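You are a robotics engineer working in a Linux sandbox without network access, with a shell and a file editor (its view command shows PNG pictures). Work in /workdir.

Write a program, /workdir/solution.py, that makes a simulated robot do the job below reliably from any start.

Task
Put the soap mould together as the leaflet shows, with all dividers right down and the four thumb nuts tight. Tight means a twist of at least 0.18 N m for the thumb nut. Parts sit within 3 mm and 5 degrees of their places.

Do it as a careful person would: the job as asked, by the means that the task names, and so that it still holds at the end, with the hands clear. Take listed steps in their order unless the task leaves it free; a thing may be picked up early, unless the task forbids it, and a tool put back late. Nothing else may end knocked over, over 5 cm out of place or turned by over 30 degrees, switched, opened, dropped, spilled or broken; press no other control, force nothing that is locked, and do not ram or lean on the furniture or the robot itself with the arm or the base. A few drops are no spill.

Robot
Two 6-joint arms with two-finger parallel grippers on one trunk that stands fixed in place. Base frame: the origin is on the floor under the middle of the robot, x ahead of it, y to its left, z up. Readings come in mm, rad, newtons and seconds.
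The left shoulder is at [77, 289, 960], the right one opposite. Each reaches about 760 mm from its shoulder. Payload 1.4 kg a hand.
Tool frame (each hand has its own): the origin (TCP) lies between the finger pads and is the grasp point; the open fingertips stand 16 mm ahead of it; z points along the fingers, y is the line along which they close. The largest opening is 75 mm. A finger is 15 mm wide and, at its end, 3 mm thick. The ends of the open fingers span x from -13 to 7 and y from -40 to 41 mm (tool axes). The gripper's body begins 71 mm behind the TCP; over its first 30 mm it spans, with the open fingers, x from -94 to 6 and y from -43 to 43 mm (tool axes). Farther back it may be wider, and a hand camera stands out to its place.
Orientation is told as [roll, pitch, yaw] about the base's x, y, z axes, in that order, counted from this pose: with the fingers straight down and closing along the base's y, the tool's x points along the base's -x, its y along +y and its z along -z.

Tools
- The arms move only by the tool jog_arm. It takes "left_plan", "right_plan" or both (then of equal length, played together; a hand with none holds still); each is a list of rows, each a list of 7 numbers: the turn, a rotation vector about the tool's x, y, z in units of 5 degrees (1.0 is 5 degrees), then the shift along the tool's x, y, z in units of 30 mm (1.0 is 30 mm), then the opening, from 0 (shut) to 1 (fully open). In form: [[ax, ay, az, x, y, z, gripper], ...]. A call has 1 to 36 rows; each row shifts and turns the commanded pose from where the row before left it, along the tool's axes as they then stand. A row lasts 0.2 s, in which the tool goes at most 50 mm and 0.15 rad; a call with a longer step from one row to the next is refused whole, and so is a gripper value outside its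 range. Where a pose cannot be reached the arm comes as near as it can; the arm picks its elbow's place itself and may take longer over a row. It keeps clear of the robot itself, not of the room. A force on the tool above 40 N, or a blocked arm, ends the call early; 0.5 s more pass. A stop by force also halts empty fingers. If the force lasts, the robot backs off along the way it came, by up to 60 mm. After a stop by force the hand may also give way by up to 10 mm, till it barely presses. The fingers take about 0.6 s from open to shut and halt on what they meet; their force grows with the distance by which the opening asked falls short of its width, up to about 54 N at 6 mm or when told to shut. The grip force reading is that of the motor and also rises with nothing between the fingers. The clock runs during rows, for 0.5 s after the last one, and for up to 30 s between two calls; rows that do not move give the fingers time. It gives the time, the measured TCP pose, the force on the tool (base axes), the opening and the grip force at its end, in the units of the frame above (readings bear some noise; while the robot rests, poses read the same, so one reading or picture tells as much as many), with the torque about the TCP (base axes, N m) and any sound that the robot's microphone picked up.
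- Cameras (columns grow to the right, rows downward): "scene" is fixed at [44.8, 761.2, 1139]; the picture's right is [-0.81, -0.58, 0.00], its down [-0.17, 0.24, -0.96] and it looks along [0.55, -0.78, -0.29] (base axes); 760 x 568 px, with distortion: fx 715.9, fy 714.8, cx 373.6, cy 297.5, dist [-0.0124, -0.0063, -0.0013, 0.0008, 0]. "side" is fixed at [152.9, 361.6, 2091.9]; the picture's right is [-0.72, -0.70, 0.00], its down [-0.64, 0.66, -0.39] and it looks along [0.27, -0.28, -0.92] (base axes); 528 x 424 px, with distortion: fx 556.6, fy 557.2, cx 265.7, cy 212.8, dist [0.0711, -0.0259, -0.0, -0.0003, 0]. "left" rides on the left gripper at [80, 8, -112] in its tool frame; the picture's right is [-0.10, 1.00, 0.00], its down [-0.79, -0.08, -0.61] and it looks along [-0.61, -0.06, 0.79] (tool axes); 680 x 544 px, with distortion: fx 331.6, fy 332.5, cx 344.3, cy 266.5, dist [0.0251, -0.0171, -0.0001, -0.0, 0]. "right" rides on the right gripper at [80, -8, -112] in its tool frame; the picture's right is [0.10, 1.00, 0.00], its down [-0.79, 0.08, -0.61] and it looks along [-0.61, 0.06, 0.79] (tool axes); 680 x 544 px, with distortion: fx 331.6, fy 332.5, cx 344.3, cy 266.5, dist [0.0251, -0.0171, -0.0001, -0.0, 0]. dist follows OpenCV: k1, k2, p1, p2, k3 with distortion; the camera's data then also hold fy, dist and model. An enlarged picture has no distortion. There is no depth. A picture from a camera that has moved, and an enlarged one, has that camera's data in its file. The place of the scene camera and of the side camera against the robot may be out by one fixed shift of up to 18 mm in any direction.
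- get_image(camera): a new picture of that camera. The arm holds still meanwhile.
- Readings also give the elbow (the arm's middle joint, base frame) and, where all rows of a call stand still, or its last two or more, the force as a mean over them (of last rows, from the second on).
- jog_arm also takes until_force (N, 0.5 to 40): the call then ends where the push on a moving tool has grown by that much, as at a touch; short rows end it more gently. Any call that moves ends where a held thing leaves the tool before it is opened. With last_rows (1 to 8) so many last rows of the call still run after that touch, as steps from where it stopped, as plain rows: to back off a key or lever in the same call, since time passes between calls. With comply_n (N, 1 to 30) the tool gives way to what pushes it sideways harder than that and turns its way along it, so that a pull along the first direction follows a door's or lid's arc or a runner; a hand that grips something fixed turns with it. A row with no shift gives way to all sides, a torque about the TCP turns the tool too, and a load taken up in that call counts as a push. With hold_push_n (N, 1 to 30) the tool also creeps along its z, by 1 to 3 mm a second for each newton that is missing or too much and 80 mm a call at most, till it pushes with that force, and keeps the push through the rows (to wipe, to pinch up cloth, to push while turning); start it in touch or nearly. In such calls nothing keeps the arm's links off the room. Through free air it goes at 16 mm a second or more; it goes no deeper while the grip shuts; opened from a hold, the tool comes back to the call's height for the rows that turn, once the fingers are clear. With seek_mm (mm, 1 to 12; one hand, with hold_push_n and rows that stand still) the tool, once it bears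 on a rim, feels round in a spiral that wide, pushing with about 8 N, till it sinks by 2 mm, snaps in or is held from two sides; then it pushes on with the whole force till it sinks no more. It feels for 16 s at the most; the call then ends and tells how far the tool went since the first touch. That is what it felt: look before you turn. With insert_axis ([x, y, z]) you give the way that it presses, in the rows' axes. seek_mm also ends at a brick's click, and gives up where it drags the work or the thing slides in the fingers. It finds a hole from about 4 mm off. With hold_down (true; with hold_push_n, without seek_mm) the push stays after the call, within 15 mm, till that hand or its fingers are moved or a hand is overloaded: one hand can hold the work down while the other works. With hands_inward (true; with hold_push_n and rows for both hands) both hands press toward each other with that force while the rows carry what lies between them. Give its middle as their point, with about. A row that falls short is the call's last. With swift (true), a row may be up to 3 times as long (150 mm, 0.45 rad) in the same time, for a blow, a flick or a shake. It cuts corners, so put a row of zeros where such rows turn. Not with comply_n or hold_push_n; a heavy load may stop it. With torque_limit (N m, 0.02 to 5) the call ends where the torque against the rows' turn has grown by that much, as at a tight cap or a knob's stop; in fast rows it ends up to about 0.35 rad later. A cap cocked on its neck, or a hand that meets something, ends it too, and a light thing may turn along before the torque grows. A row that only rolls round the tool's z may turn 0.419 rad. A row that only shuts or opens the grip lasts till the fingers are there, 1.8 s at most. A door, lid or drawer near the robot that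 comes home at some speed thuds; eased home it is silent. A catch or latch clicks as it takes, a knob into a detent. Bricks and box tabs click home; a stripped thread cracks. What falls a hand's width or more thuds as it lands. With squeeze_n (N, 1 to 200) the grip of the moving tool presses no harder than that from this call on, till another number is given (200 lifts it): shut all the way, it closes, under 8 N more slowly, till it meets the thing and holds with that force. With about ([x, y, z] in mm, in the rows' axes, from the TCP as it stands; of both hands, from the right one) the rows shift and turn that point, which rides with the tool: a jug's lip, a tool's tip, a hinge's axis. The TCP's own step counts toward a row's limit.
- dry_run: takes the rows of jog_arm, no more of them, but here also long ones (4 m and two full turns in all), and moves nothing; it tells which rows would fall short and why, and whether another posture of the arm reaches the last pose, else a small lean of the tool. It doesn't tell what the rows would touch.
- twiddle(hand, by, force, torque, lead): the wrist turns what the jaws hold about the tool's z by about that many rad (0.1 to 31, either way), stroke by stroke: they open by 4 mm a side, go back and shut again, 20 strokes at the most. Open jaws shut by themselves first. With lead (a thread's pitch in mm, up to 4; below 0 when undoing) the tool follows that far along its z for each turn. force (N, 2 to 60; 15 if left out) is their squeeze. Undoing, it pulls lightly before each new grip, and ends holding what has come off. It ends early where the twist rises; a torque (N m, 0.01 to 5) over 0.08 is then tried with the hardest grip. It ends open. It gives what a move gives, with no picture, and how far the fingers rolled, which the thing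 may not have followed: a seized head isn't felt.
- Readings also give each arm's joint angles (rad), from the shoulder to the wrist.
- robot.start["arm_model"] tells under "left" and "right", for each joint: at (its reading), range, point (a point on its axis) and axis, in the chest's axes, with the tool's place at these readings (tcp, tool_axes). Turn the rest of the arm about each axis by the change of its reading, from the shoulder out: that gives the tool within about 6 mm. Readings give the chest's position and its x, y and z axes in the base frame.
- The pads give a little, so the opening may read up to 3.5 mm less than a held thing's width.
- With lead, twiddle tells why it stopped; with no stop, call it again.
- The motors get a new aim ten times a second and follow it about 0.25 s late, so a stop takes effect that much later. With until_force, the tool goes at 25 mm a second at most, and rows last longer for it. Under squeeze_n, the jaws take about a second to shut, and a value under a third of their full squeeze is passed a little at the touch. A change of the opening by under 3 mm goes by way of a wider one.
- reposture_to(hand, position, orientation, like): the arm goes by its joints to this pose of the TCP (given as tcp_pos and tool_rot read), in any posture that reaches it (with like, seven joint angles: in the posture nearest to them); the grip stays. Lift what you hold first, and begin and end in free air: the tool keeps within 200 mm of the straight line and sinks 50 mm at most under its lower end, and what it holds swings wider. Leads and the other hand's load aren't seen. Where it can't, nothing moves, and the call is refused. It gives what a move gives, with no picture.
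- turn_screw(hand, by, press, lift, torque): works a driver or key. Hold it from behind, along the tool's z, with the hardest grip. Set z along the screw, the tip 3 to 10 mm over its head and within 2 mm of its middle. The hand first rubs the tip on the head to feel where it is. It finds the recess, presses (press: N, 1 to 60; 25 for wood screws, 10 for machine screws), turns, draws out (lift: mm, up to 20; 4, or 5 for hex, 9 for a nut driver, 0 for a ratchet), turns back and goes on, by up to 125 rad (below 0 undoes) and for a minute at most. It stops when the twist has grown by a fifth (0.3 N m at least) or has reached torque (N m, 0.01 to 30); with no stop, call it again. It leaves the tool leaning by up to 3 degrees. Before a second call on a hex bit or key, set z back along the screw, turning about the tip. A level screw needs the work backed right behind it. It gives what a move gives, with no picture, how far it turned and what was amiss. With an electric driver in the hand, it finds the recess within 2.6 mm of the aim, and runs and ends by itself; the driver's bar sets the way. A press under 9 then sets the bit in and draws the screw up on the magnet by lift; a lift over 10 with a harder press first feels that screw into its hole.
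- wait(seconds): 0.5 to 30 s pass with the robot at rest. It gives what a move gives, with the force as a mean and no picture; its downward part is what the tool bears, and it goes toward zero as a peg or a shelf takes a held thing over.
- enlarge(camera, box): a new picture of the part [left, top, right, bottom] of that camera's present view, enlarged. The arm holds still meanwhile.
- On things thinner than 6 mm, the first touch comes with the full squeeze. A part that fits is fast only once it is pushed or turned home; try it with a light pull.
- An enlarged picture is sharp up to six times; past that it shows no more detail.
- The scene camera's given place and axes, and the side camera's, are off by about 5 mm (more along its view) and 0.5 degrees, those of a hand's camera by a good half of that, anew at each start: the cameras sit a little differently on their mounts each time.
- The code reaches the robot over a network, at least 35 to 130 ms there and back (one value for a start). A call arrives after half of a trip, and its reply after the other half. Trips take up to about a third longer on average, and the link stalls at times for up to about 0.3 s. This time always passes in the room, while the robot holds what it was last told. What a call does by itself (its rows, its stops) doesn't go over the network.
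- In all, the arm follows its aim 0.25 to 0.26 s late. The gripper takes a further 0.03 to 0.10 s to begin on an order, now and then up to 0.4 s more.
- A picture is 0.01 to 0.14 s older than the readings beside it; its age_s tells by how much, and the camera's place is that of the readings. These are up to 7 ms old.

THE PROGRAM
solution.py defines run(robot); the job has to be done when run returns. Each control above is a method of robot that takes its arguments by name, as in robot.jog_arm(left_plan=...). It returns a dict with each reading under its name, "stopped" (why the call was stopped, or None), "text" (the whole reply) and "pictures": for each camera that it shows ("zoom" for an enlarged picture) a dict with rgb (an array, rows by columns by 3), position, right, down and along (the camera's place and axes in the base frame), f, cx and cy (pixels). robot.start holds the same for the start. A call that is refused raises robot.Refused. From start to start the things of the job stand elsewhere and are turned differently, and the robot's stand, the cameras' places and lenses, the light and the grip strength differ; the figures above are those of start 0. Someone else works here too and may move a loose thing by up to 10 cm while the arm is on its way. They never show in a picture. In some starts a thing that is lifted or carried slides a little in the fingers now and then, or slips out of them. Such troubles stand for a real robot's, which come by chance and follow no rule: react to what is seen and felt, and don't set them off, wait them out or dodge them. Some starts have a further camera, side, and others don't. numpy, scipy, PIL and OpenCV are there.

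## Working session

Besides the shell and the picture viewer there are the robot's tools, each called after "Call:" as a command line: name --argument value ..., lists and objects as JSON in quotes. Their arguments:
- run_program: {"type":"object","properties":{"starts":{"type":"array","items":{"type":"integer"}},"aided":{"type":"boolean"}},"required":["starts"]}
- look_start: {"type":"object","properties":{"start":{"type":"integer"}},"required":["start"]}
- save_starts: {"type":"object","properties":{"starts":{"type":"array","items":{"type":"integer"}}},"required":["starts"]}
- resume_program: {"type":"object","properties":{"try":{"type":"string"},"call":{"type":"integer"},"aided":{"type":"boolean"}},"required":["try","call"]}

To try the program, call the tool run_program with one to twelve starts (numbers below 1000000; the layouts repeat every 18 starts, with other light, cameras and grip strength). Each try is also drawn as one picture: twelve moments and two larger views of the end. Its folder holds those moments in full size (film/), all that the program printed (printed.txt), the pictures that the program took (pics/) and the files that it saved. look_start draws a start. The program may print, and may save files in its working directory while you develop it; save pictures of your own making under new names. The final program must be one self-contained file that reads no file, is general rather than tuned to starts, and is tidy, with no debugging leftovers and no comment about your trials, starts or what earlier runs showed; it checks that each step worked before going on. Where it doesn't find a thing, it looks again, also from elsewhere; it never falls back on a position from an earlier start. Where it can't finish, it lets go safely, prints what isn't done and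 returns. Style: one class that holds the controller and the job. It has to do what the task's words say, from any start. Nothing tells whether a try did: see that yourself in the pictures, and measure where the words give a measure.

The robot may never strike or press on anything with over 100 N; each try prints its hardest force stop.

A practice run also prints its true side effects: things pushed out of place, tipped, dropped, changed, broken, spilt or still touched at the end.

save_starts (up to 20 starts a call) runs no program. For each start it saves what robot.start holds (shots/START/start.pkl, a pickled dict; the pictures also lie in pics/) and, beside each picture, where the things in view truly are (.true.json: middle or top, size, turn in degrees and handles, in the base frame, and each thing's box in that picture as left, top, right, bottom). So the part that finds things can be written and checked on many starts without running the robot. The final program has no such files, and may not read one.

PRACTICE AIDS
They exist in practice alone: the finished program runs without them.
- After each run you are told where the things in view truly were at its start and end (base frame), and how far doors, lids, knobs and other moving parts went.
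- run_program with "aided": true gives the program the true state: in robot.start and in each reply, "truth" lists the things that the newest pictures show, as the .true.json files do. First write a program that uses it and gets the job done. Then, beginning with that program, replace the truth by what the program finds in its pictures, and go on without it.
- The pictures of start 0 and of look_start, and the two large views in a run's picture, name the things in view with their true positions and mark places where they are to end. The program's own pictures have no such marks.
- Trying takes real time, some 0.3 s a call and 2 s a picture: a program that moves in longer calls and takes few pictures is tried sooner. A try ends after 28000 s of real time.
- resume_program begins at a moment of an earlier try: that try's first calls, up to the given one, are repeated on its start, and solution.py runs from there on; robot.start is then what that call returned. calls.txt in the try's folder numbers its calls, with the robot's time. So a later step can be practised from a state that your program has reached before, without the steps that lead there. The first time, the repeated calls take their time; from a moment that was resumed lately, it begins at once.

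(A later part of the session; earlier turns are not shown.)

```bash
cd /workdir && cat src/80_planning* src/40_finding*
```

```text
    # ------------------------------------------------------------------------ planning

    def opening_for(self, tool, width, cloud):
        """The opening with which the hand can come to this pose and leave it, or None."""
        for gap in (9, 6, 4):
            if all(self.clearance(tool @ frame(-back * Z), width + 2 * gap, cloud) > 2
                   for back in (0, 20, 45)):
                return min(width + 2 * gap, OPENING)
        return None

    def reach(self, arm, tools, rise):
        """The cost of coming down to tool poses from a height and of backing off from them."""
        costs = self.strain(arm, tools, tools @ frame(-45 * Z), shifted(tools, rise * Z))
        return np.where(tools[..., 2, 2] < -0.5, costs, np.inf)

    def placing_costs(self, arm, part, place, tools):
        """For each hold, the cost of fitting the part in its place and the symmetry it takes."""
        if part.name == 'nut':
            return self.screwing_costs(arm, place, tools)
        goals = self.pose(self.base) @ place @ SYMMETRIES[part.name]
        costs = 1.5 * self.reach(arm, goals[:, None] @ tools, STAGES[part.name][0].lifts.mean() + 20)
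        return costs.min(0), goals[costs.argmin(0)]

    def endings(self, part, place):
        """For each arm, the cost of each hold for fitting the part; infinite where it can't."""
        holds, endings = HOLDS[part.name], {}
        for arm in self.arms:
            cloud = self.obstacles(arm, [part], parked=True)
            costs, goals = self.placing_costs(arm, part, place, holds.tools)
            endings[arm] = np.full(len(costs), np.inf)
            for index in cheapest(costs + holds.costs, 200):
                if self.clearance(goals[index] @ holds.tools[index], holds.widths[index] + 12, cloud) > 2:
                    endings[arm][index] = costs[index] + holds.costs[index]
        return endings

    def takes(self, arm, part, onward, count):
        """The best ways to pick the part up, given what each hold costs afterwards."""
        holds, cloud, found = HOLDS[part.name], self.obstacles(arm, [part], parked=True), {}
        tools = self.pose(part) @ holds.skewed
        costs = self.reach(arm, tools, 36) + holds.skew_costs + onward[:, None]
        if self.in_rack(part) is not None:  # a bar that is held askew jams between the pegs
            costs[holds.excess > 0] = np.inf
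        for missed in self.misses:
            costs += 1.5 * np.all(abs(tools - missed) < (0.2, 0.2, 0.2, 25), (-1, -2))
        for index, skew in cheapest(costs, 400):
            family, width, excess = holds.families[index], holds.widths[index], holds.excess[index, skew]
            if family not in found and (opening := self.opening_for(tools[index, skew], width + excess, cloud)):
                found[family] = Record(arm=arm, part=part, cost=costs[index, skew], hold=holds.tools[index],
                                       on_part=holds.skewed[index, skew], width=width, excess=excess,
                                       opening=opening, direct=False, origin=self.pose(part), tries=0)
            if len(found) == count:
                break
        return list(found.values())

    def spots(self, part):
        """Free and level poses on the board or the base where the part can wait upright."""
        cloud, size, poses = self.obstacles(self.left, [part], parked=True), part.shape.size, []
        centres = carry(self.pose(self.board), np.mgrid[-330:331:30, -120:61:30, 0:1].reshape(3, -1).T)
        if all(other.name == 'end' for other in self.kit if other.done):
            on_base = carry(self.pose(self.base), np.mgrid[-70:71:35, -40:41:40, 0:1].reshape(3, -1).T)
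            centres = np.vstack([centres, on_base])
        elif part.name == 'nut':
            ledges = np.mgrid[-75:76:25, -86:87:172, 0:1].reshape(3, -1).T
            centres = np.vstack([centres, carry(self.pose(self.base), ledges)])
        feet, around = (corners(-reach, reach)[::2]
                        for reach in (0.35 * size + 4, np.maximum(0.5 * size + 12, 34 * (part.name == 'nut'))))
        for centre in centres:
            near = cloud[np.linalg.norm(cloud - centre, axis=1) < size[0] / 2 + 60]
            for angle in np.radians(np.arange(0, 360, 30 if part.name != 'nut' else 360)):
                pose = self.pose(self.base) @ frame(rotation=turn(Z, angle))
                pose[:3, 3] = centre + size[2] / 2 * Z
                if (np.all(abs(self.floor(carry(pose, feet)) - centre[2]) < 2)
                        and np.all(self.floor(carry(pose, around)) < centre[2] + 2)
                        and box_distance(carry(inverse(pose), near), part.shape.bounds[None]) > min(14, size[0] / 6)):
                    poses.append(pose)
        return np.array(poses).reshape(-1, 4, 4)

    def releases(self, take):
        """The poses, relative to its upright rest, in which a part may be let go, and their costs.

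        A nut that is let go leaning tips onto its foot, or else comes to lie nearer to upright.
        """
        kind, outline, hand = take.part.name, take.part.shape.corners, np.vstack(self.hand_pieces(take.width))
        floor, poses, costs = outline[:, 2].min(), [], []
        for tilt in np.radians(np.arange(-84, 85, 12) if kind == 'nut' else [0]):
            rotation = turn(take.hold[:3, 1], tilt)
            pose = frame((floor - (outline @ rotation[2]).min()) * Z, rotation)
            lean = np.arccos(-(pose @ take.hold)[2, 2].clip(-1, 1))
            gap = carry(pose @ take.hold, hand)[:, 2].min() - floor
            poses += list(SYMMETRIES[kind] @ pose)
            costs += [2 * abs(tilt) + REGRIP * (abs(tilt) > 0.45) + 3 * max(0, lean - 0.65) if gap > 0 else np.inf]
        return np.array(poses), np.repeat(costs, len(SYMMETRIES[kind]))

    def stopover(self, take, spots, endings):
        """The best spot to leave the part for a better hold, as (cost, pose, opening), or None."""
        holds, cloud, options = HOLDS[take.part.name], self.obstacles(take.arm, [take.part], parked=True), []
        releases, extra = self.releases(take)
        poses = spots[:, None] @ releases
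        seconds = [(arm, index) for arm in self.arms for index in cheapest(endings[arm], 54)]
        _, back, height = carry(inverse(self.pose(self.board)), spots[:, :3, 3]).T
        brink = (height > PLATE) | (back < -75)  # from where a tipping nut may fall
        before = self.reach(take.arm, poses @ take.hold, 30) + np.outer(1 + 3 * brink, extra)
        after = np.array([endings[arm][index] + self.reach(arm, spots @ holds.tools[index], 30)
                          for arm, index in seconds] + [np.full(len(spots), np.inf)]).T
        for spot in cheapest(before.min(1) + after.min(1), 50):
            firsts = ((before[spot, k], poses[spot, k], opening) for k in cheapest(before[spot], 8)
                      if (opening := self.opening_for(poses[spot, k] @ take.hold, take.width, cloud)))
            laters = (after[spot, k] for k in cheapest(after[spot], 16) if self.opening_for(
                spots[spot] @ holds.tools[seconds[k][1]], holds.widths[seconds[k][1]], cloud))
            if (first := next(firsts, None)) and (later := next(laters, None)) is not None:
                options.append((first[0] + later, *first[1:]))
            if len(options) == 3:
                break
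        return min(options, key=lambda option: option[0], default=None)

    def meeting(self, take, endings):
        """The best way to pass the part to the other hand, as (cost, pose, its take), or None."""
        holds, giver, taker = HOLDS[take.part.name], take.arm, self.other(take.arm)
        later = np.where(holds.tools[:, 2, 2] < -0.6, REGRIP + 1 + holds.costs, np.inf)
        onward, poses, options = np.minimum(endings[taker], later), MEETINGS @ inverse(take.hold), []
        offers = self.strain(giver, MEETINGS, MEETINGS @ frame(-45 * Z)) + 1 + MEETINGS[:, 2, 2]
        lowest = poses[:, 2, 3] + (poses[:, 2, :3] @ take.part.shape.corners.T).min(1)
        free = (offers < np.inf) & (lowest > BOARD + 95)
        poses, offers = poses[free], offers[free]
        fingers, cloud = carry(take.hold, hand_skin(take.width + 6)), self.furnishings([take.part])
        loads = {giver: (take.part.shape, inverse(take.hold))}
        for index in cheapest(onward, 300):
            tool, width = holds.tools[index], holds.widths[index]
            if all(hand_gap(carry(inverse(tool @ frame(-back * Z)), fingers), width + 16) > room
                   for back, room in ((0, 4), (25, 8), (50, 8))):
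                costs = offers + self.strain(taker, poses @ tool, poses @ tool @ frame(-50 * Z))
                for spot in cheapest(costs, 8):
                    tools = {giver: poses[spot] @ take.hold, taker: poses[spot] @ tool}
                    if self.arms_apart(tools) and all(
                            self.clearance(tools[arm], width + 16, cloud, loads.get(arm)) > 18 for arm in tools):
                        options.append((costs[spot] + onward[index], poses[spot], Record(
                            arm=taker, part=take.part, hold=tool, width=width, excess=0, opening=width + 16,
                            direct=endings[taker][index] <= later[index], origin=None, tries=0)))
                        break
            if len(options) == 6:
                break
        return min(options, key=lambda option: option[0], default=None)

    def arms_apart(self, tools):
        """Whether the arms keep to their sides, and clear of all below, with the hands at these poses."""
        links = [chain(arm.side, joints_for(arm.side, tool))[1][2:5] for arm, tool in tools.items()]
        gap = np.linalg.norm(links[0][:, None] - links[1], axis=2).min()
        sides = sum(arm.side * points[2, 1] for arm, points in zip(tools, links))
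        return gap > 170 and sides > 100 and min(points[:, 2].min() for points in links) > BOARD + 140

    def plan(self, parts, place):
        """The best way to pick up one of the parts: for its place, a stop on the way or a handover."""
        endings, holds = self.endings(parts[0], place), HOLDS[parts[0].name]
        options = [take for part in parts for arm in self.arms
                   for take in self.takes(arm, part, endings[arm], 1)]
        for take in options:
            take.direct = True
        for part in parts:
            if min([take.cost for take in options], default=np.inf) > REGRIP:
                spots, onward = self.spots(part), np.where(holds.upright, REGRIP + holds.costs / 2, np.inf)
                for take in [take for arm in self.arms for take in self.takes(arm, part, onward, 5)]:
                    stop = self.stopover(take, spots, endings)
                    take.cost += stop[0] if stop else np.inf
                    options.append(take)
        if all(take.cost == np.inf for take in options):
            for take in [take for part in parts for arm in self.arms
                         for take in self.takes(arm, part, REGRIP + holds.costs / 3, 10)]:
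                meeting = self.meeting(take, endings)
                take.cost += meeting[0] if meeting else np.inf
                options.append(take)
        best = min(options, key=lambda take: take.cost, default=None)
        return best if best and best.cost < np.inf else None
    # ------------------------------------------------------------------------ finding

    def floor(self, points, below=None):
        """The height of the table, the board or the base under each point."""
        points = np.atleast_2d(points)
        heights = np.full(len(points), TABLE)
        for part in (self.board, self.base):
            if part is below:
                break
            if part.known:
                pose = self.pose(part)
                local = (points[:, :2] - pose[:2, 3]) @ pose[:2, :2]
                heights[np.all(abs(local) < part.shape.size[:2] / 2, 1)] = pose[2, 3]
        return heights

    @staticmethod
    def chance(view, colour):
        """Each pixel's chance of showing a class of colour."""
        if view.chances is None:
            features = colour_features(view.smooth) - view.tint.astype(np.float32)
            alike = np.stack([likeness(features, k) ** 1.5 for k in range(CLASSES.index('brass'))])
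            view.chances = (255 * alike / (alike.sum(0) + 0.01)).astype(np.uint8)
        return view.chances[CLASSES.index(colour)] / np.float32(255)

    def plan_of(self, views, images, height):
        """The mean of the views' images on a level plane, seen from above, without known parts."""
        total, seen = np.zeros((2, *PLAN_CELLS), np.float32)
        for view, image in zip(views, images):
            blocked = view.blocked.copy()
            self.paint(blocked, view, [carry(self.pose(part), part.shape.corners)
                                       for part in self.kit
                                       if part.known and (self.base.known or part.parent is not self.base)])
            to_camera = inverse(self.pose(view.node))
            plane = np.c_[CELL * to_camera[:3, 1], CELL * to_camera[:3, 0],
                          carry(to_camera, [*PLAN_CORNER, height])]
            lens = np.array([[view.focal, 0, view.centre[0]], [0, view.focal, view.centre[1]], Z])
            free = (blocked == 0).astype(np.float32)
            warped = cv2.warpPerspective(np.dstack([image * free, free]), lens @ plane, PLAN_CELLS[::-1],
                                         flags=cv2.INTER_LINEAR | cv2.WARP_INVERSE_MAP)
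            x, y = np.ogrid[:PLAN_CELLS[0], :PLAN_CELLS[1]]
            depth = plane[2, 0] * y + plane[2, 1] * x + plane[2, 2]
            weight = (depth > 30) * np.minimum(1, (300 / np.maximum(depth, 1)) ** 2)
            total += warped[..., 0] * weight
            seen += warped[..., 1] * weight
        return total / (seen + 0.05)

    def guess_base(self, view):
        """Where a view most likely shows a pale sheet in a frame of pine."""
        features = colour_features(view.smooth) - view.tint.astype(np.float32)
        warmth = np.clip((features[..., 1] - features[..., 2] - 0.25) / 0.2, 0, 1)
        pine, pale = (self.plan_of([view], [tone * np.clip((features[..., 0] - least) / 0.4, 0, 1)],
                                   BOARD + PLATE) for tone, least in ((warmth, -0.6), (1 - warmth, 0)))

        def rate(angle):
            sheet, plate, around = (footprint(*size, angle, 76)
                                    for size in ((218, 107), (280, 200), (320, 240)))
            border = correlate(pine - pale, plate - sheet) - correlate(pine, around - plate)
            return np.minimum(border, 1.5 * correlate(pale - pine, sheet))

        _, x, y, angle = peaks(rate, np.radians(np.arange(0, 180, 5)), 1, (1, 1))[0]
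        angle = heading(self.pose(self.base)) + wrapped(angle - heading(self.pose(self.base)), np.pi)
        return frame((x, y, BOARD + PLATE), turn(Z, angle))

    def find_base(self, view):
        """Anchors a view on the base, however far the wrist is off; tells whether that worked."""
        base, arm, before, tint, trials = self.base, view.arm, self.snapshot(), view.tint, []
        mould = [base] + [part for part in self.kit if part.parent is base]
        for tilt in itertools.product((0,) if arm.anchored else (0, -0.06, 0.06), repeat=2):
            guess = np.zeros(len(self.cov))
            guess[arm.at][3:5] = tilt
            self.restore(before, guess)
            view.tint, known = tint, base.known
            pose = self.guess_base(view)
            if not known:
                self.put(base, self.ground, pose, [2, 2, 0.3, 0.001, 0.001, 0.02])
            self.impose(base, view.node, inverse(self.pose(view.node)) @ pose, [7, 7, 30, 0.2, 0.2, 0.05])
            base.known = True
            self.note_tint(view)
            share, count = self.agreement(self.fit([view], mould, 0.8), base)
            trials.append((share * min(1, count / (150 if len(mould) == 1 else 60)), self.snapshot(), view.tint))
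            base.known = known
            if trials[-1][0] > 0.85:
                break
        share, after, found_tint = max(trials, key=lambda trial: trial[0])
        found = share > 0.72
        self.restore(after if found else before)
        view.tint = arm.tint = found_tint if found else tint
        base.known |= found
        return found

    def find_board(self, views):
        """Finds the board by its rim; that also tells the arms' errors far from the base."""
        grey, pale = (self.plan_of(views, [self.chance(view, name) for view in views],
                                   BOARD) for name in ('board', 'table'))

        def rate(angle):
            inner, board, around = (footprint(860 + rim, 280 + rim, angle, 196) for rim in (-50, 0, 50))
            return correlate(grey - pale, board - inner) + correlate(pale - grey, around - board)

        _, x, y, angle = peaks(rate, np.radians(np.arange(-98, -81, 1.0)), 1, (1, 1))[0]
        before = self.snapshot()
        self.put(self.board, self.ground, frame((x, y, BOARD), turn(Z, angle)),
                 [6, 4, 0.3, 0.001, 0.001, 0.01])
        found = self.fit(views, [self.board, self.base])
        self.board.known = self.agreement(found, self.board)[0] > 0.5
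        if not self.board.known:
            self.restore(before)

    def unexplained(self, view, colour):
        """Each pixel's chance of showing something of this colour other than the base."""
        if colour == 'black':  # shade is as dark as a nut, so go by the contrast with what is around
            if view.specks is None:
                features = colour_features(view.smooth) - view.tint.astype(np.float32)
                size = int(view.focal / 6)
                depth = cv2.morphologyEx(features[..., 0].copy(), cv2.MORPH_BLACKHAT, np.ones((size, size)))
                warmth = features[..., 1] - features[..., 2]
                knob, hub = (0.55 - warmth) / 0.15, cv2.dilate((warmth - 1.1) / 0.2, np.ones((5, 5)))
                view.specks = np.clip((depth - 0.3) / 0.3, 0, 1) * np.clip(np.maximum(knob, hub), 0, 1)
            return view.specks
        covered = np.zeros_like(view.blocked)
        if colour in ('pine', 'white'):
            self.paint(covered, view, [carry(self.pose(self.base), self.base.shape.corners)])
        return self.chance(view, colour) * (1 - np.float32(0.6) * covered)

    def guesses(self, kind, views):
        """Likely places of parts of a kind, best first, each with the poses that it may stand for."""
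        shape, found = SHAPES[kind], []
        images = [self.unexplained(view, shape.colour) for view in views]
        cells = PLAN_CORNER + CELL * np.moveaxis(np.indices(PLAN_CELLS), 0, -1)
        right, back = np.moveaxis((cells - self.room()[:2, 3]) @ self.room()[:2, :2], -1, 0)
        on_table = (right < WALL - 15) & (-160 < back) & (back < np.where(abs(right) < 225, 160, 290))
        on_table |= self.floor(cells.reshape(-1, 2)).reshape(PLAN_CELLS) > TABLE
        if kind == 'nut' and any(part.done for part in self.kit):  # the mould is dark inside
            base = self.pose(self.base)
            on_table &= np.any(abs((cells - base[:2, 3]) @ base[:2, :2]) > (132, 70), -1)
        for lying in (0, 1) if kind != 'nut' else (0,):
            length, width, height = shape.size[[0, 1 + lying, 2 - lying]]
            low, high = (self.plan_of(views, images, BOARD - 3 + share * height)
                         for share in (0.4, 0.85))
            solid = np.sqrt(low * high)

            def rate(angle):
                body, near, around = (footprint(length + rim, width + more * rim, angle, int(length / 2 / CELL) + 22)
                                      for rim, more in ((-2, 0.5), (6, 3), (24, 1.5)))
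                return on_table * (correlate(solid, body) - correlate(solid, np.maximum(around - near, 0)))

            angles = np.radians(np.arange(0, 180, 2.5 if kind != 'nut' else 180))
            for score, x, y, angle in peaks(rate, angles, 4, (length, width + 24)):
                found.append((score - 0.1 * lying, resting(kind, x, y, self.floor([x, y])[0], angle, lying)))
        return sorted(found, key=lambda guess: -guess[0])

    def merit(self, found, part):
        """How well the pictures bear a part out, by its edges and by its colour within and around."""
        inside, outside = [], []
        for edges in found:
            if edges.part is part:
                image = self.unexplained(edges.view, part.shape.colour)
                own = edges.bold & (edges.colours == CLASSES.index(part.shape.colour))
                mask = np.zeros_like(edges.view.blocked)
                self.paint(mask, edges.view, [carry(self.pose(part), part.shape.corners)])
                spots = edges.spots[own] + 4 * edges.normals[own]
                if own.any():
                    beyond = sample(mask, spots[None])[0] == 0
                    outside += list(sample(image, spots[None])[0][beyond])
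                    inside += list(sample(image, (edges.spots - 2.5 * edges.normals)[None, own])[0])
        share, count = self.agreement(found, part)
        return (share + np.mean(inside) - np.mean(outside or [0])) / 2 if count > 15 and inside else 0

    def in_rack(self, part):
        """The pose on the board that a rack allows a bar which stands in it, or None."""
        pose, (length, width, height) = self.relative(part, self.board), part.shape.size
        for along, across, spacing, thickness in RACKS if self.board.known else []:
            off = abs(pose[:3, 3] - (along, across, height / 2))
            if round(width) == thickness and np.all(off < (spacing + length / 2, 7, 12)) and np.all(
                    abs(np.diag(pose)) > (0.99, 0.9, 0.9, 0)):
                return frame((pose[0, 3], across, height / 2), np.diag(np.sign(np.diag(pose)[:3])))
        return None

    def settle(self, part):
        """Tells the filter what a rack does to a bar."""
        if part.parent is self.ground and (pose := self.in_rack(part)) is not None:
            self.impose(part, self.board, pose, [99, 0.7, 0.5, 0.025, 0.004, 0.005])

    def restart(self, part, pose):
        """Lets a part's estimate begin anew from a rough pose."""
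        spread = [3, 3, 3, 0.15, 0.15, 0.001] if part.name == 'nut' else [5, 3, 3, 0.12, 0.03, 0.025]
        self.put(part, self.ground, pose, spread)
        self.settle(part)

    def trial(self, part, views, pose):
        """Fits the part from this pose without keeping anything; gives the merit and the pose."""
        before, parent = self.snapshot(), part.parent
        self.restart(part, pose)
        solids = self.solids(part)
        shown = [(self.edges_in(view, part, solids), view) for view in views]
        shown = [(len(edges.spots) * np.ptp(edges.spots, axis=0).max(), view)
                 for edges, view in shown if edges is not None]
        found = self.fit([view for _, view in sorted(shown, key=lambda pair: -pair[0])[:3]], [part])
        merit, fitted, part.parent = self.merit(found, part), part.T, parent
        self.restore(before)
        return Record(merit=merit, pose=self.pose(self.ground) @ fitted)

    def free_racks(self, shape):
        """The poses of a bar of this shape, either way up, in the racks that suit it and seem empty."""
        length, width, height = shape.size
        taken = [pose[1::-1, 3] for part in self.kit if part.known and (pose := self.in_rack(part)) is not None]
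        for along, across, spacing, thickness in RACKS:
            if round(width) == thickness and 2 < length / spacing < 3 and not any(
                    y == across and x * along > 0 for y, x in taken):
                pose = self.pose(self.board) @ frame((along, across, height / 2))
                yield from (pose, pose @ shape.flip)

    def find_part(self, part, views):
        """Searches the views for a part whose place isn't known."""
        trials = [self.trial(part, views, pose) for pose in self.free_racks(part.shape)]
        self.note('racks', part, np.array([trial.merit for trial in trials]))
        for index, (score, poses) in enumerate(self.guesses(part.name, views)[:4]):
            if score > 0.12 and all(trial.merit < (0.72 if index else 0.85) for trial in trials):
                trials += [self.trial(part, views, pose) for pose in poses[:2]]
                if score > 0.4 and all(trial.merit < 0.8 for trial in trials):
                    trials += [self.trial(part, views, pose) for pose in poses[2:]]
                self.note('trials', part, score, poses[0][:2, 3], np.array([trial.merit for trial in trials[-len(poses):]]))
        best = max(trials, key=lambda trial: trial.merit, default=None)
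        if best and best.merit > (0.58 if part.name == 'nut' else 0.48):
            self.restart(part, best.pose)
            part.known, part.evidence = True, 0
            part.doubted = part.name == 'nut' and best.merit < 0.7
            self.note('found', part, round(best.merit, 2))
            for view in views:
                share = self.agreement(self.fit([view], [part]), part)[0]
                if min(share, best.merit) > 0.65 and part.name != 'nut':
                    self.weigh_flip(view, part)
```

```bash
cd /workdir && cat src/50_motion* src/60_survey*
```

```text
    # ------------------------------------------------------------------------ moving

    def joints(self, arm, pose):
        """The joint readings at which the hand truly has this pose, or comes within a few mm of it."""
        pose = shifted(pose, -arm.errors[24:])
        inward = unit(arm.links[1] - carry(pose, -WRIST_TO_TCP))
        for short in range(0, 13, 2):
            q = joints_for(arm.side, shifted(pose, short * inward))
            q = q - self.bend(arm, q, arm.slack) @ arm.errors
            if np.all((q > LOWEST) & (q < HIGHEST)):
                return q
        raise Setback('a pose is out of the reach of the %s arm' % arm.name)

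    def strain(self, arm, *tools):
        """How near poses, or arrays of them, bring the arm to its limits; infinite beyond."""
        q = joints_for(arm.side, shifted(np.array(tools), -arm.errors[24:])) - (arm.true_q - arm.q)
        margin = np.minimum(q - LOWEST, HIGHEST - q).min((0, -1))
        return np.where(margin > 0.07, 6 * np.maximum(0, 0.3 - margin), np.inf)

    def send(self, aims, **options):
        """Plays joint aims, given for one arm or both, as rows; raises Setback at a stop."""
        rows = {arm: [] for arm in aims}
        for targets in zip(*aims.values()):
            steps = [step_between(chain(arm.side, arm.aim)[0], chain(arm.side, target)[0])
                     for arm, target in zip(aims, targets)]
            count = 1 + int((np.linalg.norm(np.reshape(steps, (-1, 2, 3)), axis=2) / LONGEST_ROW).max())
            for arm, target in zip(aims, targets):
                poses = [chain(arm.side, q)[0] for q in np.linspace(arm.aim, target, count + 1)]
                for step in map(step_between, poses, poses[1:]):
                    rows[arm].append([*(np.degrees(step[3:]) / 5).tolist(), *(step[:3] / 30).tolist(),
                                      float(arm.opening / OPENING)])
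                arm.aim = target
        for first in range(0, len(rows[arm]), 36):
            try:
                self.read(self.robot.jog_arm(**{arm.name + '_plan': rows[arm][first:first + 36]
                                                for arm in aims}, **options))
                lines = self.reply['text'].splitlines()
                trouble = self.reply['stopped'] or next((line for line in lines if 'out of reach' in line), '')
            except self.robot.Refused as refusal:
                trouble = str(refusal)
            if trouble:
                for arm in self.arms:
                    self.regain(arm)
                raise Stop(trouble)

    @staticmethod
    def slack_aim(arm):
        """The aim at which the arm stays where it is and pushes nowhere."""
        return arm.q + arm.lag.mean(0) * friction_scale(arm.side, arm.q)

    def regain(self, arm):
        """Sets the arm's aim anew after a call that left it unknown."""
        aim = self.slack_aim(arm)
        pose = chain(arm.side, aim)[0]
        angles = Rotation.from_matrix(pose[:3, :3] @ DOWN).as_euler('xyz')
        with contextlib.suppress(self.robot.Refused):
            self.read(self.robot.reposture_to(hand=arm.name, position=pose[:3, 3].tolist(),
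                                              orientation=angles.tolist()))
        arm.aim = aim

    def bias(self, arm, force=np.zeros(3), point=None):
        """What the aims must lead by to bear the load and to push with a force at a point."""
        pose, points, axes = chain(arm.side, arm.q)
        if arm.holding:
            point = carry(pose, arm.holding.T[:3, 3]) if point is None else point
            force = force + WEIGHTS[arm.holding.name] * Z
        torques = jacobian(points, axes, pose[:3, 3] if point is None else point)[:3].T @ force
        return torques / STIFFNESS

    def lead(self, arm, path, force):
        """The aims that make the joints follow a path in spite of their friction."""
        anchor, arm.ways, aims = arm.q, np.zeros(6), []
        for q in path:
            moved = abs(q - anchor) > STEP
            arm.ways = np.where(moved, np.sign(q - anchor), arm.ways)
            anchor = np.where(moved, q, anchor)
            lag = np.select([arm.ways > 0, arm.ways < 0], arm.lag, arm.lag.mean(0))
            aims.append(q + lag * friction_scale(arm.side, q))
        return np.array(aims) + self.bias(arm, force)

    def follow(self, paths, learn=0.0, force=np.zeros(3), pause=False, **options):
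        """Takes one arm or both along paths of joint readings; learns their lag in free air.

        With pause, the fingers first get the time to reach their opening.
        """
        count = max(map(len, paths.values())) + 1
        self.send({arm: [*[arm.aim] * pause, *self.lead(arm, [*path, *[path[-1]] * (count - len(path))], force)]
                   for arm, path in paths.items()}, **options)
        for arm, path in paths.items():
            self.note('follow', arm, path, arm.q, learn)
            change = learn * np.clip(path[-1] - arm.q, -0.015, 0.015) * [arm.ways > 0, arm.ways < 0]
            arm.lag = np.clip(arm.lag + change, LAG - 0.016, LAG + 0.016)

    def descent(self, arm, goal, speed, last_speed):
        """The joint path down to a pose, in mm a row, that gets right above it early on."""
        drop = arm.T[2, 3] - goal[2, 3]
        count = int(2 * abs(drop) / (speed + last_speed)) + 3
        shares = np.cumsum(np.linspace(speed, last_speed, count))
        above = shifted(goal, drop * Z)
        return [self.joints(arm, shifted(between(arm.T, above, min(1, 3 * share)), -share * drop * Z))
                for share in shares / shares[-1]]

    def straight(self, arm, goal, speed):
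        """The joint path for a straight way at a top speed in mm a row."""
        step, swings = step_between(arm.T, goal), (self.joints(arm, goal) - arm.q) * LEVERS
        length = max(map(np.linalg.norm, (step[:3], 250 * step[3:], 0.65 * swings)))
        return [self.joints(arm, between(arm.T, goal, share)) for share in eased(1.5 * length / speed)]

    def line(self, arm, goal, speed=10, **options):
        self.follow({arm: self.straight(arm, goal, speed)}, **options)

    def grip(self, arm, opening):
        """Works the fingers while the arm rests slack where it is."""
        arm.opening = opening
        self.send({arm: [self.slack_aim(arm)] * 2}, squeeze_n=200)

    def shove(self, arm, by):
        """Shifts the aim from where it was, without any correction for friction or a miss."""
        pose, points, axes = chain(arm.side, arm.aim)
        change = np.linalg.solve(jacobian(points, axes, pose[:3, 3]), np.r_[by, 0, 0, 0])
        self.send({arm: arm.aim + np.outer([0.25, 0.5, 0.75, 1, 1], change)})

    # ------------------------------------------------------------------------ keeping clear

    def furnishings(self, without=()):
        """Points on the leaflet and on the known parts."""
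        clouds = [carry(self.pose(part), part.shape.skin) for part in self.parts if part.known and part not in without]
        return np.vstack([*clouds, carry(self.room(), LEAFLET) if self.board.known else np.zeros((0, 3))])

    def obstacles(self, arm, without=(), parked=False):
        """Points on everything that this arm has to keep clear of, the other one perhaps parked."""
        other = self.other(arm)
        return np.vstack([self.furnishings([arm.holding, *without]),
                          self.berth(other, PARKED[other.name] if parked else other.q)])

    def berth(self, arm, q):
        """Points around an arm at these readings; the robot lets the other one come no nearer."""
        pose, links = self.hand_at(arm, q), chain(arm.side, q)[1]
        hand = [box_skin(piece.min(0) - room, piece.max(0) + room, 20)
                for piece in self.hand_pieces(arm.width) for room in [15 if piece[:, 2].max() > -60 else 35]]
        centres = np.linspace(links[2:4], links[3:5], 8).reshape(-1, 1, 3)
        return np.vstack([carry(pose, np.vstack(hand)), *(centres + 60 * unit(corners(-Z - X - Y, X + Y + Z)))])

    def clearance(self, pose, width, cloud, load=None):
        """The gap between a hand, with a load given as (shape, pose in the hand), and the room."""
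        local = carry(inverse(pose), cloud)
        gaps, outline = [hand_gap(local, width)], np.vstack(self.hand_pieces(width))
        if load:
            gaps.append(box_distance(carry(inverse(load[1]), local), load[0].bounds[None]))
            outline = np.vstack([outline, carry(load[1], load[0].corners)])
        outline = carry(pose, outline)
        gaps.append((outline[:, 2] - self.floor(outline)).min() + 1.5)
        return min(*gaps, self.wall_gap(pose, outline))

    def wall_gap(self, pose, outline):
        """How far a hand's outline, and the motor that stands out at the wrist, are from the wall."""
        wrist = carry(pose, -WRIST_TO_TCP)
        motor = wrist + 75 * unit((wrist - self.right.links[0]) * [1, 1, 0])
        aside, _, height = carry(inverse(self.room()), np.vstack([outline, motor])).T
        gap = min((np.where(height > 150, SILL, WALL) - aside).min(), SILL - 43 - aside[-1])
        return gap if self.board.known else np.inf

    def hand_at(self, arm, q):
        return shifted(chain(arm.side, q + arm.true_q - arm.q)[0], arm.errors[24:])

    def route(self, arm, goal):
        """A joint path to these readings, raised as far as it takes to pass over everything."""
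        cloud, width = self.obstacles(arm), max(arm.width, arm.opening)
        load = arm.holding and (arm.holding.shape, arm.holding.T)
        least = [self.clearance(self.hand_at(arm, q), width, cloud, load) - 2 for q in (arm.q, goal)]
        for room, slope in ((18, 1 / 6), (12, 1 / 12), (8, 1 / 30)):
            routes = []
            for detour in DETOURS:
                stops = np.clip([arm.q, *(detour + [arm.q, goal]), goal], LOWEST + 0.02, HIGHEST - 0.02)
                marks = np.cumsum(np.r_[0, 1e-3 + np.linalg.norm(np.diff(stops, axis=0) * LEVERS, axis=1)])
                way, worst = interp1d(marks, stops, axis=0), 99
                for gone in np.arange(10, marks[-1], 18):
                    needed = min(room, least[0] + slope * gone, least[1] + slope * (marks[-1] - gone))
                    worst = min(worst, self.clearance(self.hand_at(arm, way(gone)), width, cloud, load) - needed)
                    if worst < -room / 3:
                        break
                routes.append((worst, way(eased(1.5 * marks[-1] / 42 + 1) * marks[-1])))
                worst, path = max(routes, key=lambda route: route[0])
                if worst > (0 if len(routes) < len(RAISINGS) else -room / 3):
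                    return path
        raise Setback('there is no free way for the %s arm' % arm.name)

    def travel(self, arm, pose):
        self.travel_both({arm: self.joints(arm, pose)})

    def travel_both(self, goals):
        """Takes the arms to joint readings, both at once unless one has to make way first."""
        while goals:
            paths = {}
            for arm, goal in goals.items():
                with contextlib.suppress(Setback):
                    paths[arm] = self.route(arm, goal)
            if not paths:
                raise Setback('there is no free way for the %s arm' % arm.name)
            self.follow(paths)
            for arm in paths:
                if abs(goals.pop(arm) - arm.q).max() > 0.06:
                    self.regain(arm)
                    self.follow({arm: self.route(arm, paths[arm][-1])})

    def other(self, arm):
        return self.left if arm is self.right else self.right
    # ------------------------------------------------------------------------ looking

    def look(self, arm, points=None, parts=None):
        """Takes a picture and refines the estimate by it."""
        view = self.photograph(arm, points)
        self.interpret([view], parts)
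        return view

    def interpret(self, views, parts=None):
        """Fits the parts to views of one moment; notes in each how well it bears each part out."""
        for view in views:
            self.note_tint(view)
        parts, before = [part for part in parts or self.parts if part.known], self.snapshot()

        def attempt(fitted, shaken=(), slid=None, slide=None):
            self.restore(before)
            for node in shaken:
                self.shake(node)
            if slid:
                slid.T = stepped(slid.T, slide)
                self.loosen(slid, [1.5, 0, 1.5, 0, 0.03, 0])
            found = self.fit(views, fitted)
            seen = {part: self.agreement(found, part) for part in fitted}
            each = [{part: self.agreement([edges for edges in found if edges.view is view], part)
                     for part in fitted} for view in views]
            return Record(total=sum((share - 0.45) * count for share, count in seen.values()), seen=seen,
                          each=each, state=self.snapshot(), how=(shaken, slid, slide))

        def better(old, new, doubtful):
            margin = 0.06 * min(old.seen[part][1] for part in doubtful) + 0.02 * abs(old.total)
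            return new if new.total > old.total + margin else old

        best = attempt(parts)
        poor = [part for part, (share, count) in best.seen.items() if share < 0.72 and count > 20]
        if poor:
            loose = [part for part in poor if not part.done and part.parent not in self.arms]
            best = better(best, attempt(parts, [*loose, self.ground, *[view.arm for view in views]]), poor)
        for index, view in enumerate(views):
            held = self.other(view.arm).holding
            if held in parts and best.each[index][held][0] < 0.72:
                self.restore(best.state)
                slides = [np.r_[x, 0, z, 0, tilt, 0] for x, z, tilt in [*SLIDES, (self.best_shift(held, views), 0, 0)]]
                best = better(best, max((attempt(parts, best.how[0], held, slide) for slide in slides),
                                        key=lambda each: each.total), [held])
        self.restore(best.state)
        sound = [part for part, (share, count) in best.seen.items() if share > 0.45 or count < 12]
        if len(sound) < len(parts):
            attempt(sound, *best.how)
        for part, (share, count) in best.seen.items():
            part.doubted = share < 0.35 and count > 40 or part.doubted and (share < 0.8 or count < 20)
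        for view, seen in zip(views, best.each):
            view.seen = seen
            self.note('look', view.arm, view, best.how)
            for part, (share, _) in seen.items():
                if part in self.kit and part.name != 'nut' and part.parent is not self.base and share > 0.7:
                    self.weigh_flip(view, part)

    def best_shift(self, part, views):
        """How far a bar has to be shifted along its length for its ends and grooves to fit the views."""
        pose, scores = part.T, {0: 0}
        for shift in np.arange(-110, 111, 1.25) if part.name != 'nut' else []:
            part.T = pose @ frame(shift * X)
            found = [edges for view in views if (edges := self.edges_in(view, part, self.solids()))]
            for edges in found:
                self.trace(edges, 2.5)
            scores[shift] = sum(edges.trust @ (self.marks(edges) - 0.45) for edges in found)
        part.T = pose
        return max(scores, key=scores.get)

    def shake(self, node):
        """Allows for a larger error than usual."""
        if node in self.arms:
            self.loosen(node, np.r_[np.zeros(18), 3 * WOBBLE, np.zeros(3)])
        else:
            self.loosen(node, [4, 4, 3, 0.04, 0.04, 0.03] if node in self.kit else [4, 4, 0, 0, 0, 0.015])
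        if node in self.kit:
            self.settle(node)

    def survey(self, outlooks):
        """Looks over the table with both hands and searches for all that isn't known."""
        views = []
        for index in outlooks:
            for arm in self.arms:
                arm.opening = 0
            self.travel_both({arm: OUTLOOKS[index] for arm in self.arms})
            for arm in self.arms:
                if arm.anchored and self.base.known:
                    views.append(self.keep(self.look(arm)))
                else:
                    view = self.photograph(arm)
                    arm.anchored |= self.find_base(view)
                    views += [self.keep(view)] if arm.anchored else []
            if len(views) > 3 and self.base.known and not self.board.known:
                self.find_board(views)
                for view in views:
                    self.note_tint(view)
        for part in sorted(self.kit, key=lambda part: SEARCH_ORDER.index(part.name)):
            if not part.known and self.board.known:
                self.find_part(part, views)
        self.drop_views()

    def park(self, *arms):
        self.travel_both({arm: PARKED[arm.name] for arm in arms if abs(arm.q - PARKED[arm.name]).max() > 0.1})
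```

```bash
cd /workdir && cat src/70_base* src/86_fitting*
```

```text
    # ------------------------------------------------------------------------ drawing the base and the board near

    def base_astray(self):
        """Whether the bare base stands too far off, or too askew, for both arms to work on it."""
        aside, back, _ = self.relative(self.base, self.board)[:3, 3]
        askew = wrapped(heading(self.relative(self.base, self.board)), np.pi)
        return not any(part.done for part in self.kit) and self.drawings < 3 and (
            abs(aside) > 45 or abs(back + self.base_inset()) > 15 or abs(askew) > 0.12)

    def base_inset(self):
        """How far from the board's middle toward the robot the base should stand."""
        return np.clip(self.pose(self.board)[0, 3] - 400, 20, 75)

    def base_ways(self):
        """Ways to slide the base to where both arms reach it, as lists of its poses, best first."""
        board, start, ways = self.pose(self.board), self.pose(self.base), []
        cloud = np.vstack([carry(self.pose(part), part.shape.skin) for part in self.parts
                           if part.known and part is not self.base and not part.done]
                          + [carry(board, LEAFLET)])
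        cloud = cloud[cloud[:, 2] < BOARD + 40]
        outline = np.array([[(-140, -100, -99), (140, 100, 99)]])
        for aside, half in itertools.product(range(-30, 31, 10), (0, np.pi)):
            goal = board @ frame((aside, -self.base_inset(), PLATE), turn(Z, half))
            swing = wrapped(heading(goal) - heading(start))
            if abs(swing) < 2:
                count = 1.5 * max(np.linalg.norm(goal[:3, 3] - start[:3, 3]), 146 * abs(swing)) / 12
                poses = [frame(start[:3, 3] + share * (goal[:3, 3] - start[:3, 3]),
                               turn(Z, share * swing) @ start[:3, :3]) for share in eased(count)]
                gaps = [min(15, box_distance(carry(inverse(pose), cloud), outline)) for pose in poses]
                ways.append((abs(goal[1, 3]) / 5 + abs(swing) - min(gaps) - gaps[-1], poses))
        return [poses for _, poses in sorted(ways, key=lambda way: way[0])]

    def stud_way(self, arm, stud, poses, cloud):
        """The hand's poses that hold a stud while the base takes the given poses, or None."""
        tips = [carry(pose, [*stud, STUD_TOP - 10]) for pose in [self.pose(self.base), *poses]]
        outward = tips[0] - arm.links[0]
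        for lean in np.radians((0, 10, 20, 30, 40)):
            rotation = turn(Z, np.arctan2(outward[1], outward[0])) @ turn(Y, -lean) @ DOWN
            tools = [frame(tip - 6 * rotation[:, 2], rotation) for tip in tips]
            above = tools[0] @ frame(-45 * Z)
            if (self.strain(arm, above, *tools) < 1.2
                    and all(self.clearance(tool, 20, cloud) > 5 for tool in tools[::4])):
                return Record(cost=lean, tools=tools, above=above, stud=stud)
        return None

    def draw_base(self):
        """Slides the base near and square, with each hand on one of its studs."""
        self.drawings += 1
        clouds = {arm: self.obstacles(arm, [self.base], parked=True) for arm in self.arms}
        for poses in self.base_ways():
            ways = [[self.stud_way(arm, stud, poses, clouds[arm]) for stud in STUDS] for arm in self.arms]
            pairs = [(left, right) for left, right in itertools.product(*ways) if left and right
                     and min(a[1, 3] - b[1, 3] for a, b in zip(left.tools, right.tools)) > 150]
            if pairs:
                break
        else:
            raise Setback('the base cannot be reached')
        pair = dict(zip(self.arms, min(pairs, key=lambda pair: pair[0].cost + pair[1].cost)))
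        on_base = {arm: inverse(self.pose(self.base)) @ way.tools[0] for arm, way in pair.items()}
        for arm in self.arms:
            arm.opening = 26
            self.travel(arm, pair[arm].above)
            if self.look(arm).seen[self.base][0] < 0.5:
                self.base.known = False
                raise Setback('the base is not where it was')
        for arm in self.arms:
            self.line(arm, self.pose(self.base) @ on_base[arm])
            arm.opening = 0
        self.send({arm: [arm.aim] * 2 for arm in self.arms}, squeeze_n=18)
        self.note('studs', self.left.width, self.right.width)
        held = all(2 < arm.width < 8 for arm in self.arms)
        if held:
            studs = {arm: inverse(arm.T) @ self.pose(self.base) @ [*pair[arm].stud, 0, 1] for arm in self.arms}
            paths = {arm: [self.joints(arm, tool) for tool in pair[arm].tools[1:]] for arm in self.arms}
            self.follow(paths)
            self.send({arm: np.linspace(arm.aim, arm.aim + np.clip(paths[arm][-1] - arm.q, -0.06, 0.06), 4)
                       for arm in self.arms})
            left, right = (arm.T[:3, :3] @ studs[arm][:3] + arm.T[:3, 3] for arm in self.arms)
            seen, modelled = left - right, pair[self.left].stud - pair[self.right].stud
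            rotation = turn(Z, np.arctan2(seen[1], seen[0]) - np.arctan2(modelled[1], modelled[0]))
            centre = (left + right) / 2 - rotation[:, :2] @ (pair[self.left].stud + pair[self.right].stud) / 2
            self.put(self.base, self.ground, frame([*centre[:2], self.pose(self.base)[2, 3]], rotation),
                     [4, 4, 0.3, 0.001, 0.001, 0.03])
        for arm in self.arms:
            arm.opening = 26
        self.send({arm: [self.slack_aim(arm)] * 2 for arm in self.arms})
        for arm in self.arms:
            self.rise(arm, 40)
        for arm in self.arms:
            self.look(arm)

    def board_astray(self, kind):
        """How far to draw the board's racks near for the sides, or to push them back after those."""
        if kind == 'side':
            far = max((self.pose(part)[0, 3] - RACK_REACH for part in self.kit
                       if part.name == kind and part.known and self.in_rack(part) is not None), default=0)
            return min(far, 100) if far > 15 and self.slides < 3 else 0
        off = (inverse(self.room()) @ self.pose(self.board))[1, 3]
        return 1.6 * (off + 12) if off < -32 and self.slides < 6 else 0

    def slide_board(self, by):
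        """Draws the board's left end near, or pushes it back, with the fingers around a racked bar."""
        arm, self.slides = self.left, self.slides + 1
        bars = [part for part in self.kit if part.known and (rack := self.in_rack(part)) is not None and rack[0, 3] < 0]
        takes = [take for part in bars for take in self.takes(arm, part, HOLDS[part.name].costs, 1)]
        if not takes:
            raise Setback('the board cannot be reached')
        take = min(takes, key=lambda take: take.cost + self.relative(take.part, self.board)[0, 3] / 50)
        self.approach(take)
        start, self.home = self.pose(take.part) @ take.on_part, self.room()
        way, gone, force = -np.sign(by) * self.pose(self.board)[:3, 1], 0, 2.0
        self.straddle(take, start)
        self.grip(arm, take.width + 4)
        try:
            for _ in range(int(abs(by) / 12) + 8):  # the soft wrist has to be led by the force that it takes
                wanted = min(gone + 16, abs(by) + 4)
                self.line(arm, shifted(start, wanted * way), 5, force=force * way)
                gone = (arm.T[:3, 3] - start[:3, 3]) @ way
                force += 0.15 * (wanted - gone)
                self.note('slide', round(gone, 1), round(force, 1), step_between(start, arm.T), self.reply['left_force'])
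                if gone > abs(by) or force > 16:
                    break
        finally:
            self.swing_board(start[:3, 3], max(0, gone - 2) * way)
        self.withdraw(arm, take.opening)
        self.note('before', self.pose(self.board)[:3, 3], np.degrees(heading(self.pose(self.board))))
        self.look(arm, parts=[self.board, *bars])
        self.note('after', self.pose(self.board)[:3, 3], np.degrees(heading(self.pose(self.board))))
        self.survey([0])
        self.note('surveyed', self.pose(self.board)[:3, 3], np.degrees(heading(self.pose(self.board))))

    def swing_board(self, handle, shift):
        """Tells the filter that the board and all on it have swung, with one point shifted like this."""
        hinge = carry(self.pose(self.board), HINGE * X)
        angle = np.cross(handle - hinge, shift)[2] / np.square(handle - hinge).sum()
        beside = {part: self.pose(part) for part in self.kit if part.known and part.parent is self.ground
                  and self.floor(self.pose(part)[:3, 3])[0] == TABLE}
        self.ground.T = frame(handle + shift, turn(Z, angle)) @ frame(-handle) @ self.ground.T
        doubt = 0.2 * angle * np.r_[np.cross(Z, self.ground.T[:3, 3] - handle - shift) @ self.ground.T[:3, :3], Z]
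        self.cov[self.ground.at, self.ground.at] += np.outer(doubt, doubt)
        self.loosen(self.ground, [3, 3, 0, 0, 0, 0])
        for part, pose in beside.items():
            self.restart(part, pose)

    # ------------------------------------------------------------------------ fitting a part

    def watch(self, arm, point):
        """Posts a free hand so that its camera sees a point past the working hand, out of its way."""
        cloud, back = self.obstacles(arm), -45 * self.other(arm).T[:3, 2]
        high = cloud[cloud[:, 2] > BOARD + 80]
        cloud = np.vstack([cloud, high - 40 * Z, high - 80 * Z, high - 80 * Z + back])
        for away, lean, azimuth in itertools.product((150, 180, 210, 250, 300), (0.6, 0.8, 1.0), (0.8, 1.05, 1.3)):
            pose = frame(point, turn(Z, -arm.side * azimuth) @ turn(Y, -lean) @ DOWN) @ frame(-away * Z)
            if self.strain(arm, pose) < 1 and self.clearance(pose, 0, cloud) > 20:
                arm.opening = 0
                self.travel(arm, pose)
                return [arm]
        return []

    def feet(self, part, pose):
        """The two ends of a part's lower edge."""
        length, _, height = part.shape.size
        return carry(pose, [(way * (length / 2 - 3), 0, -height / 2) for way in (1, -1)])

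    def target(self, part):
        """Where a part has to go, given where the parts that guide it truly stand on the base."""
        guides = [other for other in self.kit if other.done and other.name == GUIDES.get(part.name)]
        feet = self.feet(part, part.place)
        for guide in guides:
            near = np.linalg.norm(feet - guide.place[:3, 3], axis=1).argmin()
            feet[near] = carry(guide.T @ inverse(guide.place), feet[near])
        along = feet[0] - feet[1]
        return self.pose(self.base) @ frame([*feet.mean(0)[:2], part.place[2, 3]],
                                            turn(Z, np.arctan2(along[1], along[0])))

    def offsets(self, part):
        """How far each foot is from its place: along the part, across it and upward."""
        target = self.target(part)
        return (self.feet(part, self.pose(part)) - self.feet(part, target)) @ target[:3, :3]

    def poised(self, part, step, aside=np.zeros(3)):
        """The hand's pose at a stage of the held part's way in, a little aside as given."""
        length, _, height = part.shape.size
        rotation = turn(Z, (aside[1] - aside[2]) / length) @ turn(Y, (step.lifts[1] - step.lifts[0]) / length)
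        sole = frame((step.along + aside[0], aside[1:].mean(), step.lifts.mean() - height / 2), rotation)
        return self.target(part) @ sole @ frame(height / 2 * Z) @ inverse(part.T)

    def lower(self, arm, step, speeds, aside=np.zeros(3), **options):
        """Takes the held part to a stage; gives its offsets by the readings."""
        part = arm.holding
        self.follow({arm: self.descent(arm, self.poised(part, step, aside), *speeds)}, **options)
        self.note('lowered', step.lifts, aside, self.offsets(part).round(1).tolist())
        self.check_hold(arm)
        return self.offsets(part)

    def mould(self):
        """The base and all that is on it, after allowing for a shift by a touch."""
        parts = [part for part in self.kit if part.known and part.parent is self.base]
        self.loosen(self.base, [0.3, 0.3, 0, 0, 0, 0.002])
        for part in parts:
            self.loosen(part, np.multiply([0.1, 0.1, 0.02, 0.001, 0, 0.0005], part.name != 'nut'))
        return [self.base, *parts]

    def examine(self, part, eyes):
        """Looks at a part and the mould with the given hands; tells how well the part is borne out."""
        reach = part.shape.corners * (5 if part.name == 'nut' else 1.2)
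        bounds = np.vstack([carry(pose, reach) for pose in (self.pose(part), self.target(part))])
        if part.name != 'nut':
            bounds = np.vstack([bounds, carry(self.pose(self.base), self.base.shape.corners)])
        views = [self.photograph(eye, bounds) for eye in eyes]
        self.interpret(views, [*{part: 0, **dict.fromkeys(self.mould())}])
        self.note('seen', self.offsets(part).round(1).tolist(), step_between(inverse(part.parent.take.hold) if part.parent in self.arms else part.place, part.T))
        self.check_mould([view.seen for view in views])
        return max(view.seen[part][0] for view in views)

    def inspect(self, arm, eyes, slide=0.6, swivel=0.02):
        """Gives the held part's offsets, allowing for a slide and a swivel in the fingers."""
        part = arm.holding
        self.check_hold(arm)
        self.in_hand(arm, part.T, slide, swivel)
        if self.examine(part, eyes) < 0.45:
            arm.take.direct = False
            raise Setback('the %s has turned in the fingers' % part.name)
        if part.name != 'nut' and self.pose(part)[:3, 1] @ self.target(part)[:3, 1] < 0:
            raise Setback('the %s faces the wrong way' % part.name)
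        return self.offsets(part)

    def check_mould(self, seen):
        marks = np.array([mark for each in seen for part, mark in each.items()
                          if self.base in (part, part.parent)])
        if marks[:, 0] @ marks[:, 1] < 0.4 * marks[:, 1].sum():
            self.base.known = False
            raise Setback('the base is not where it was')

    @staticmethod
    def errors_of(offsets):
        """The offsets that matter on the way in: along the part, and across it at either foot."""
        return np.r_[offsets[:, 0].mean(), offsets[:, 1]]

    @staticmethod
    def chance_at(step, errors):
        """How likely a part passes a stage with these errors."""
        return 0.5 - 0.5 * np.tanh((np.linalg.norm(errors * step.matters, axis=-1) - 1.3) / 0.7)

    def best_aside(self, step, weights):
        """Where to aim, given how likely each of the pictures' possible errors is by now."""
        mean = -weights @ BIASES / weights.sum()
        asides = np.where(step.matters > 0, np.vstack([mean, -BIASES[:150]]), mean)
        return asides[(self.chance_at(step, asides[:, None] + BIASES) @ weights).argmax()]

    def feel_way(self, arm, eyes):
        """Lowers the held part stage by stage; where it catches, lifts it and tries a little aside."""
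        part, weights, trim = arm.holding, np.ones(len(BIASES)), np.zeros(3)
        stages = STAGES[part.name]
        for back, step in zip(stages, stages[1:]):
            entering, enough = step.lifts < step.gate, step.gate - (1.7 if part.name == 'nut' else 3)
            for attempt in itertools.count():
                aside = self.best_aside(step, weights) + attempt / 3 * step.along * X
                if attempt:
                    self.lower(arm, back, (3, 3), aside + trim)
                offsets = self.lower(arm, step, (1.7, 1.3), aside + trim)
                miss = self.errors_of(offsets) - aside - step.along * X
                if offsets[entering, 2].max() > enough - 1.2:
                    self.shove(arm, -3.5 * Z)
                    offsets = self.offsets(part)
                    self.note('pressed', offsets.round(1).tolist())
                if attempt or step is stages[-1] or offsets[entering, 2].max() > enough - 1.2:
                    offsets = self.inspect(arm, eyes)
                entered = offsets[entering, 2].max() < enough and abs(offsets[:, :2]).max() < 4.5
                chances = self.chance_at(step, BIASES + self.errors_of(offsets))
                weights *= 0.1 + (chances if entered else 1 - chances)
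                if entered:
                    break
                trim = np.clip(trim - 0.6 * miss, -3, 3)
                self.save('caught')
                if attempt == 6:
                    raise Setback('the %s does not go in' % part.name)

    def engage(self, arm, place, goal):
        """Brings the held part over its place and into its guides; gives the hands that watch."""
        part, first = arm.holding, STAGES[arm.holding.name][0]
        turned = inverse(goal) @ self.pose(self.base) @ place
        self.attach(part, arm, turned)
        part.place, arm.take.hold = place, inverse(turned) @ arm.take.hold
        self.travel(arm, shifted(self.poised(part, first), 19 * Z))
        eyes = [arm, *self.watch(self.other(arm), self.target(part)[:3, 3] + first.gate * Z + 10 * Z)]
        self.inspect(arm, eyes, 4, 0.07)
        for attempt in range(3):
            if attempt:
                self.lower(arm, stage(first.gate, first.lifts - first.gate + 14, first.along), (5, 5))
            miss = self.errors_of(self.lower(arm, first, (4, 1.2), learn=0.8)) - first.along * X
            if np.all(abs(miss) < (1.5, 1.1, 1.1)):
                break
        self.inspect(arm, eyes, 0.6, 0.01)
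        self.feel_way(arm, eyes)
        return eyes

    def seat(self, arm, eyes):
        """Presses the held bar right down, lets go of it and checks how it sits."""
        part = arm.holding
        outward = self.pose(self.base)[:3, :3] @ (unit(part.place[:3, 3] * [1, 1, 0]) + X * (part.name != 'end'))
        if all(self.lower(arm, stage(0, (lift, lift)), (5, 4))[:, 2].max() > 23 for lift in (16, 6)):
            raise Setback('the %s sticks' % part.name)
        for depth in (-5, -12):
            offsets = self.lower(arm, stage(0, (depth, depth)), (6, 2),
                                 force=1.2 * outward * (part.name != 'short divider'))
            if offsets[:, 2].max() < 1.8 or (height := self.inspect(arm, eyes)[:, 2].max()) < 1.8:
                break
            if height > 23:
                raise Setback('the %s sticks' % part.name)
        self.attach(part, self.base)
        self.withdraw(arm, arm.take.width + 14)
        self.loosen(part, [0.7, 0.7, 0.7, 0.01, 0.007, 0.007])
        part.done = any(self.examine(part, some) > 0.5 and self.sits(part) for some in ([arm], eyes))
        if not part.done:
            raise Setback('the %s does not sit right' % part.name)
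        self.impose(part, self.base, part.place, [0.6, 0.6, 0.2, 0.008, 0.002, 0.005])

    def sits(self, part):
        """Whether a bar is right down between its guides, which leave it no room to be off."""
        offsets, step = self.offsets(part), step_between(part.place, part.T)
        return offsets[:, 2].max() < 2 and abs(offsets).max() < 3.5 and np.linalg.norm(step[3:]) < 0.1
```

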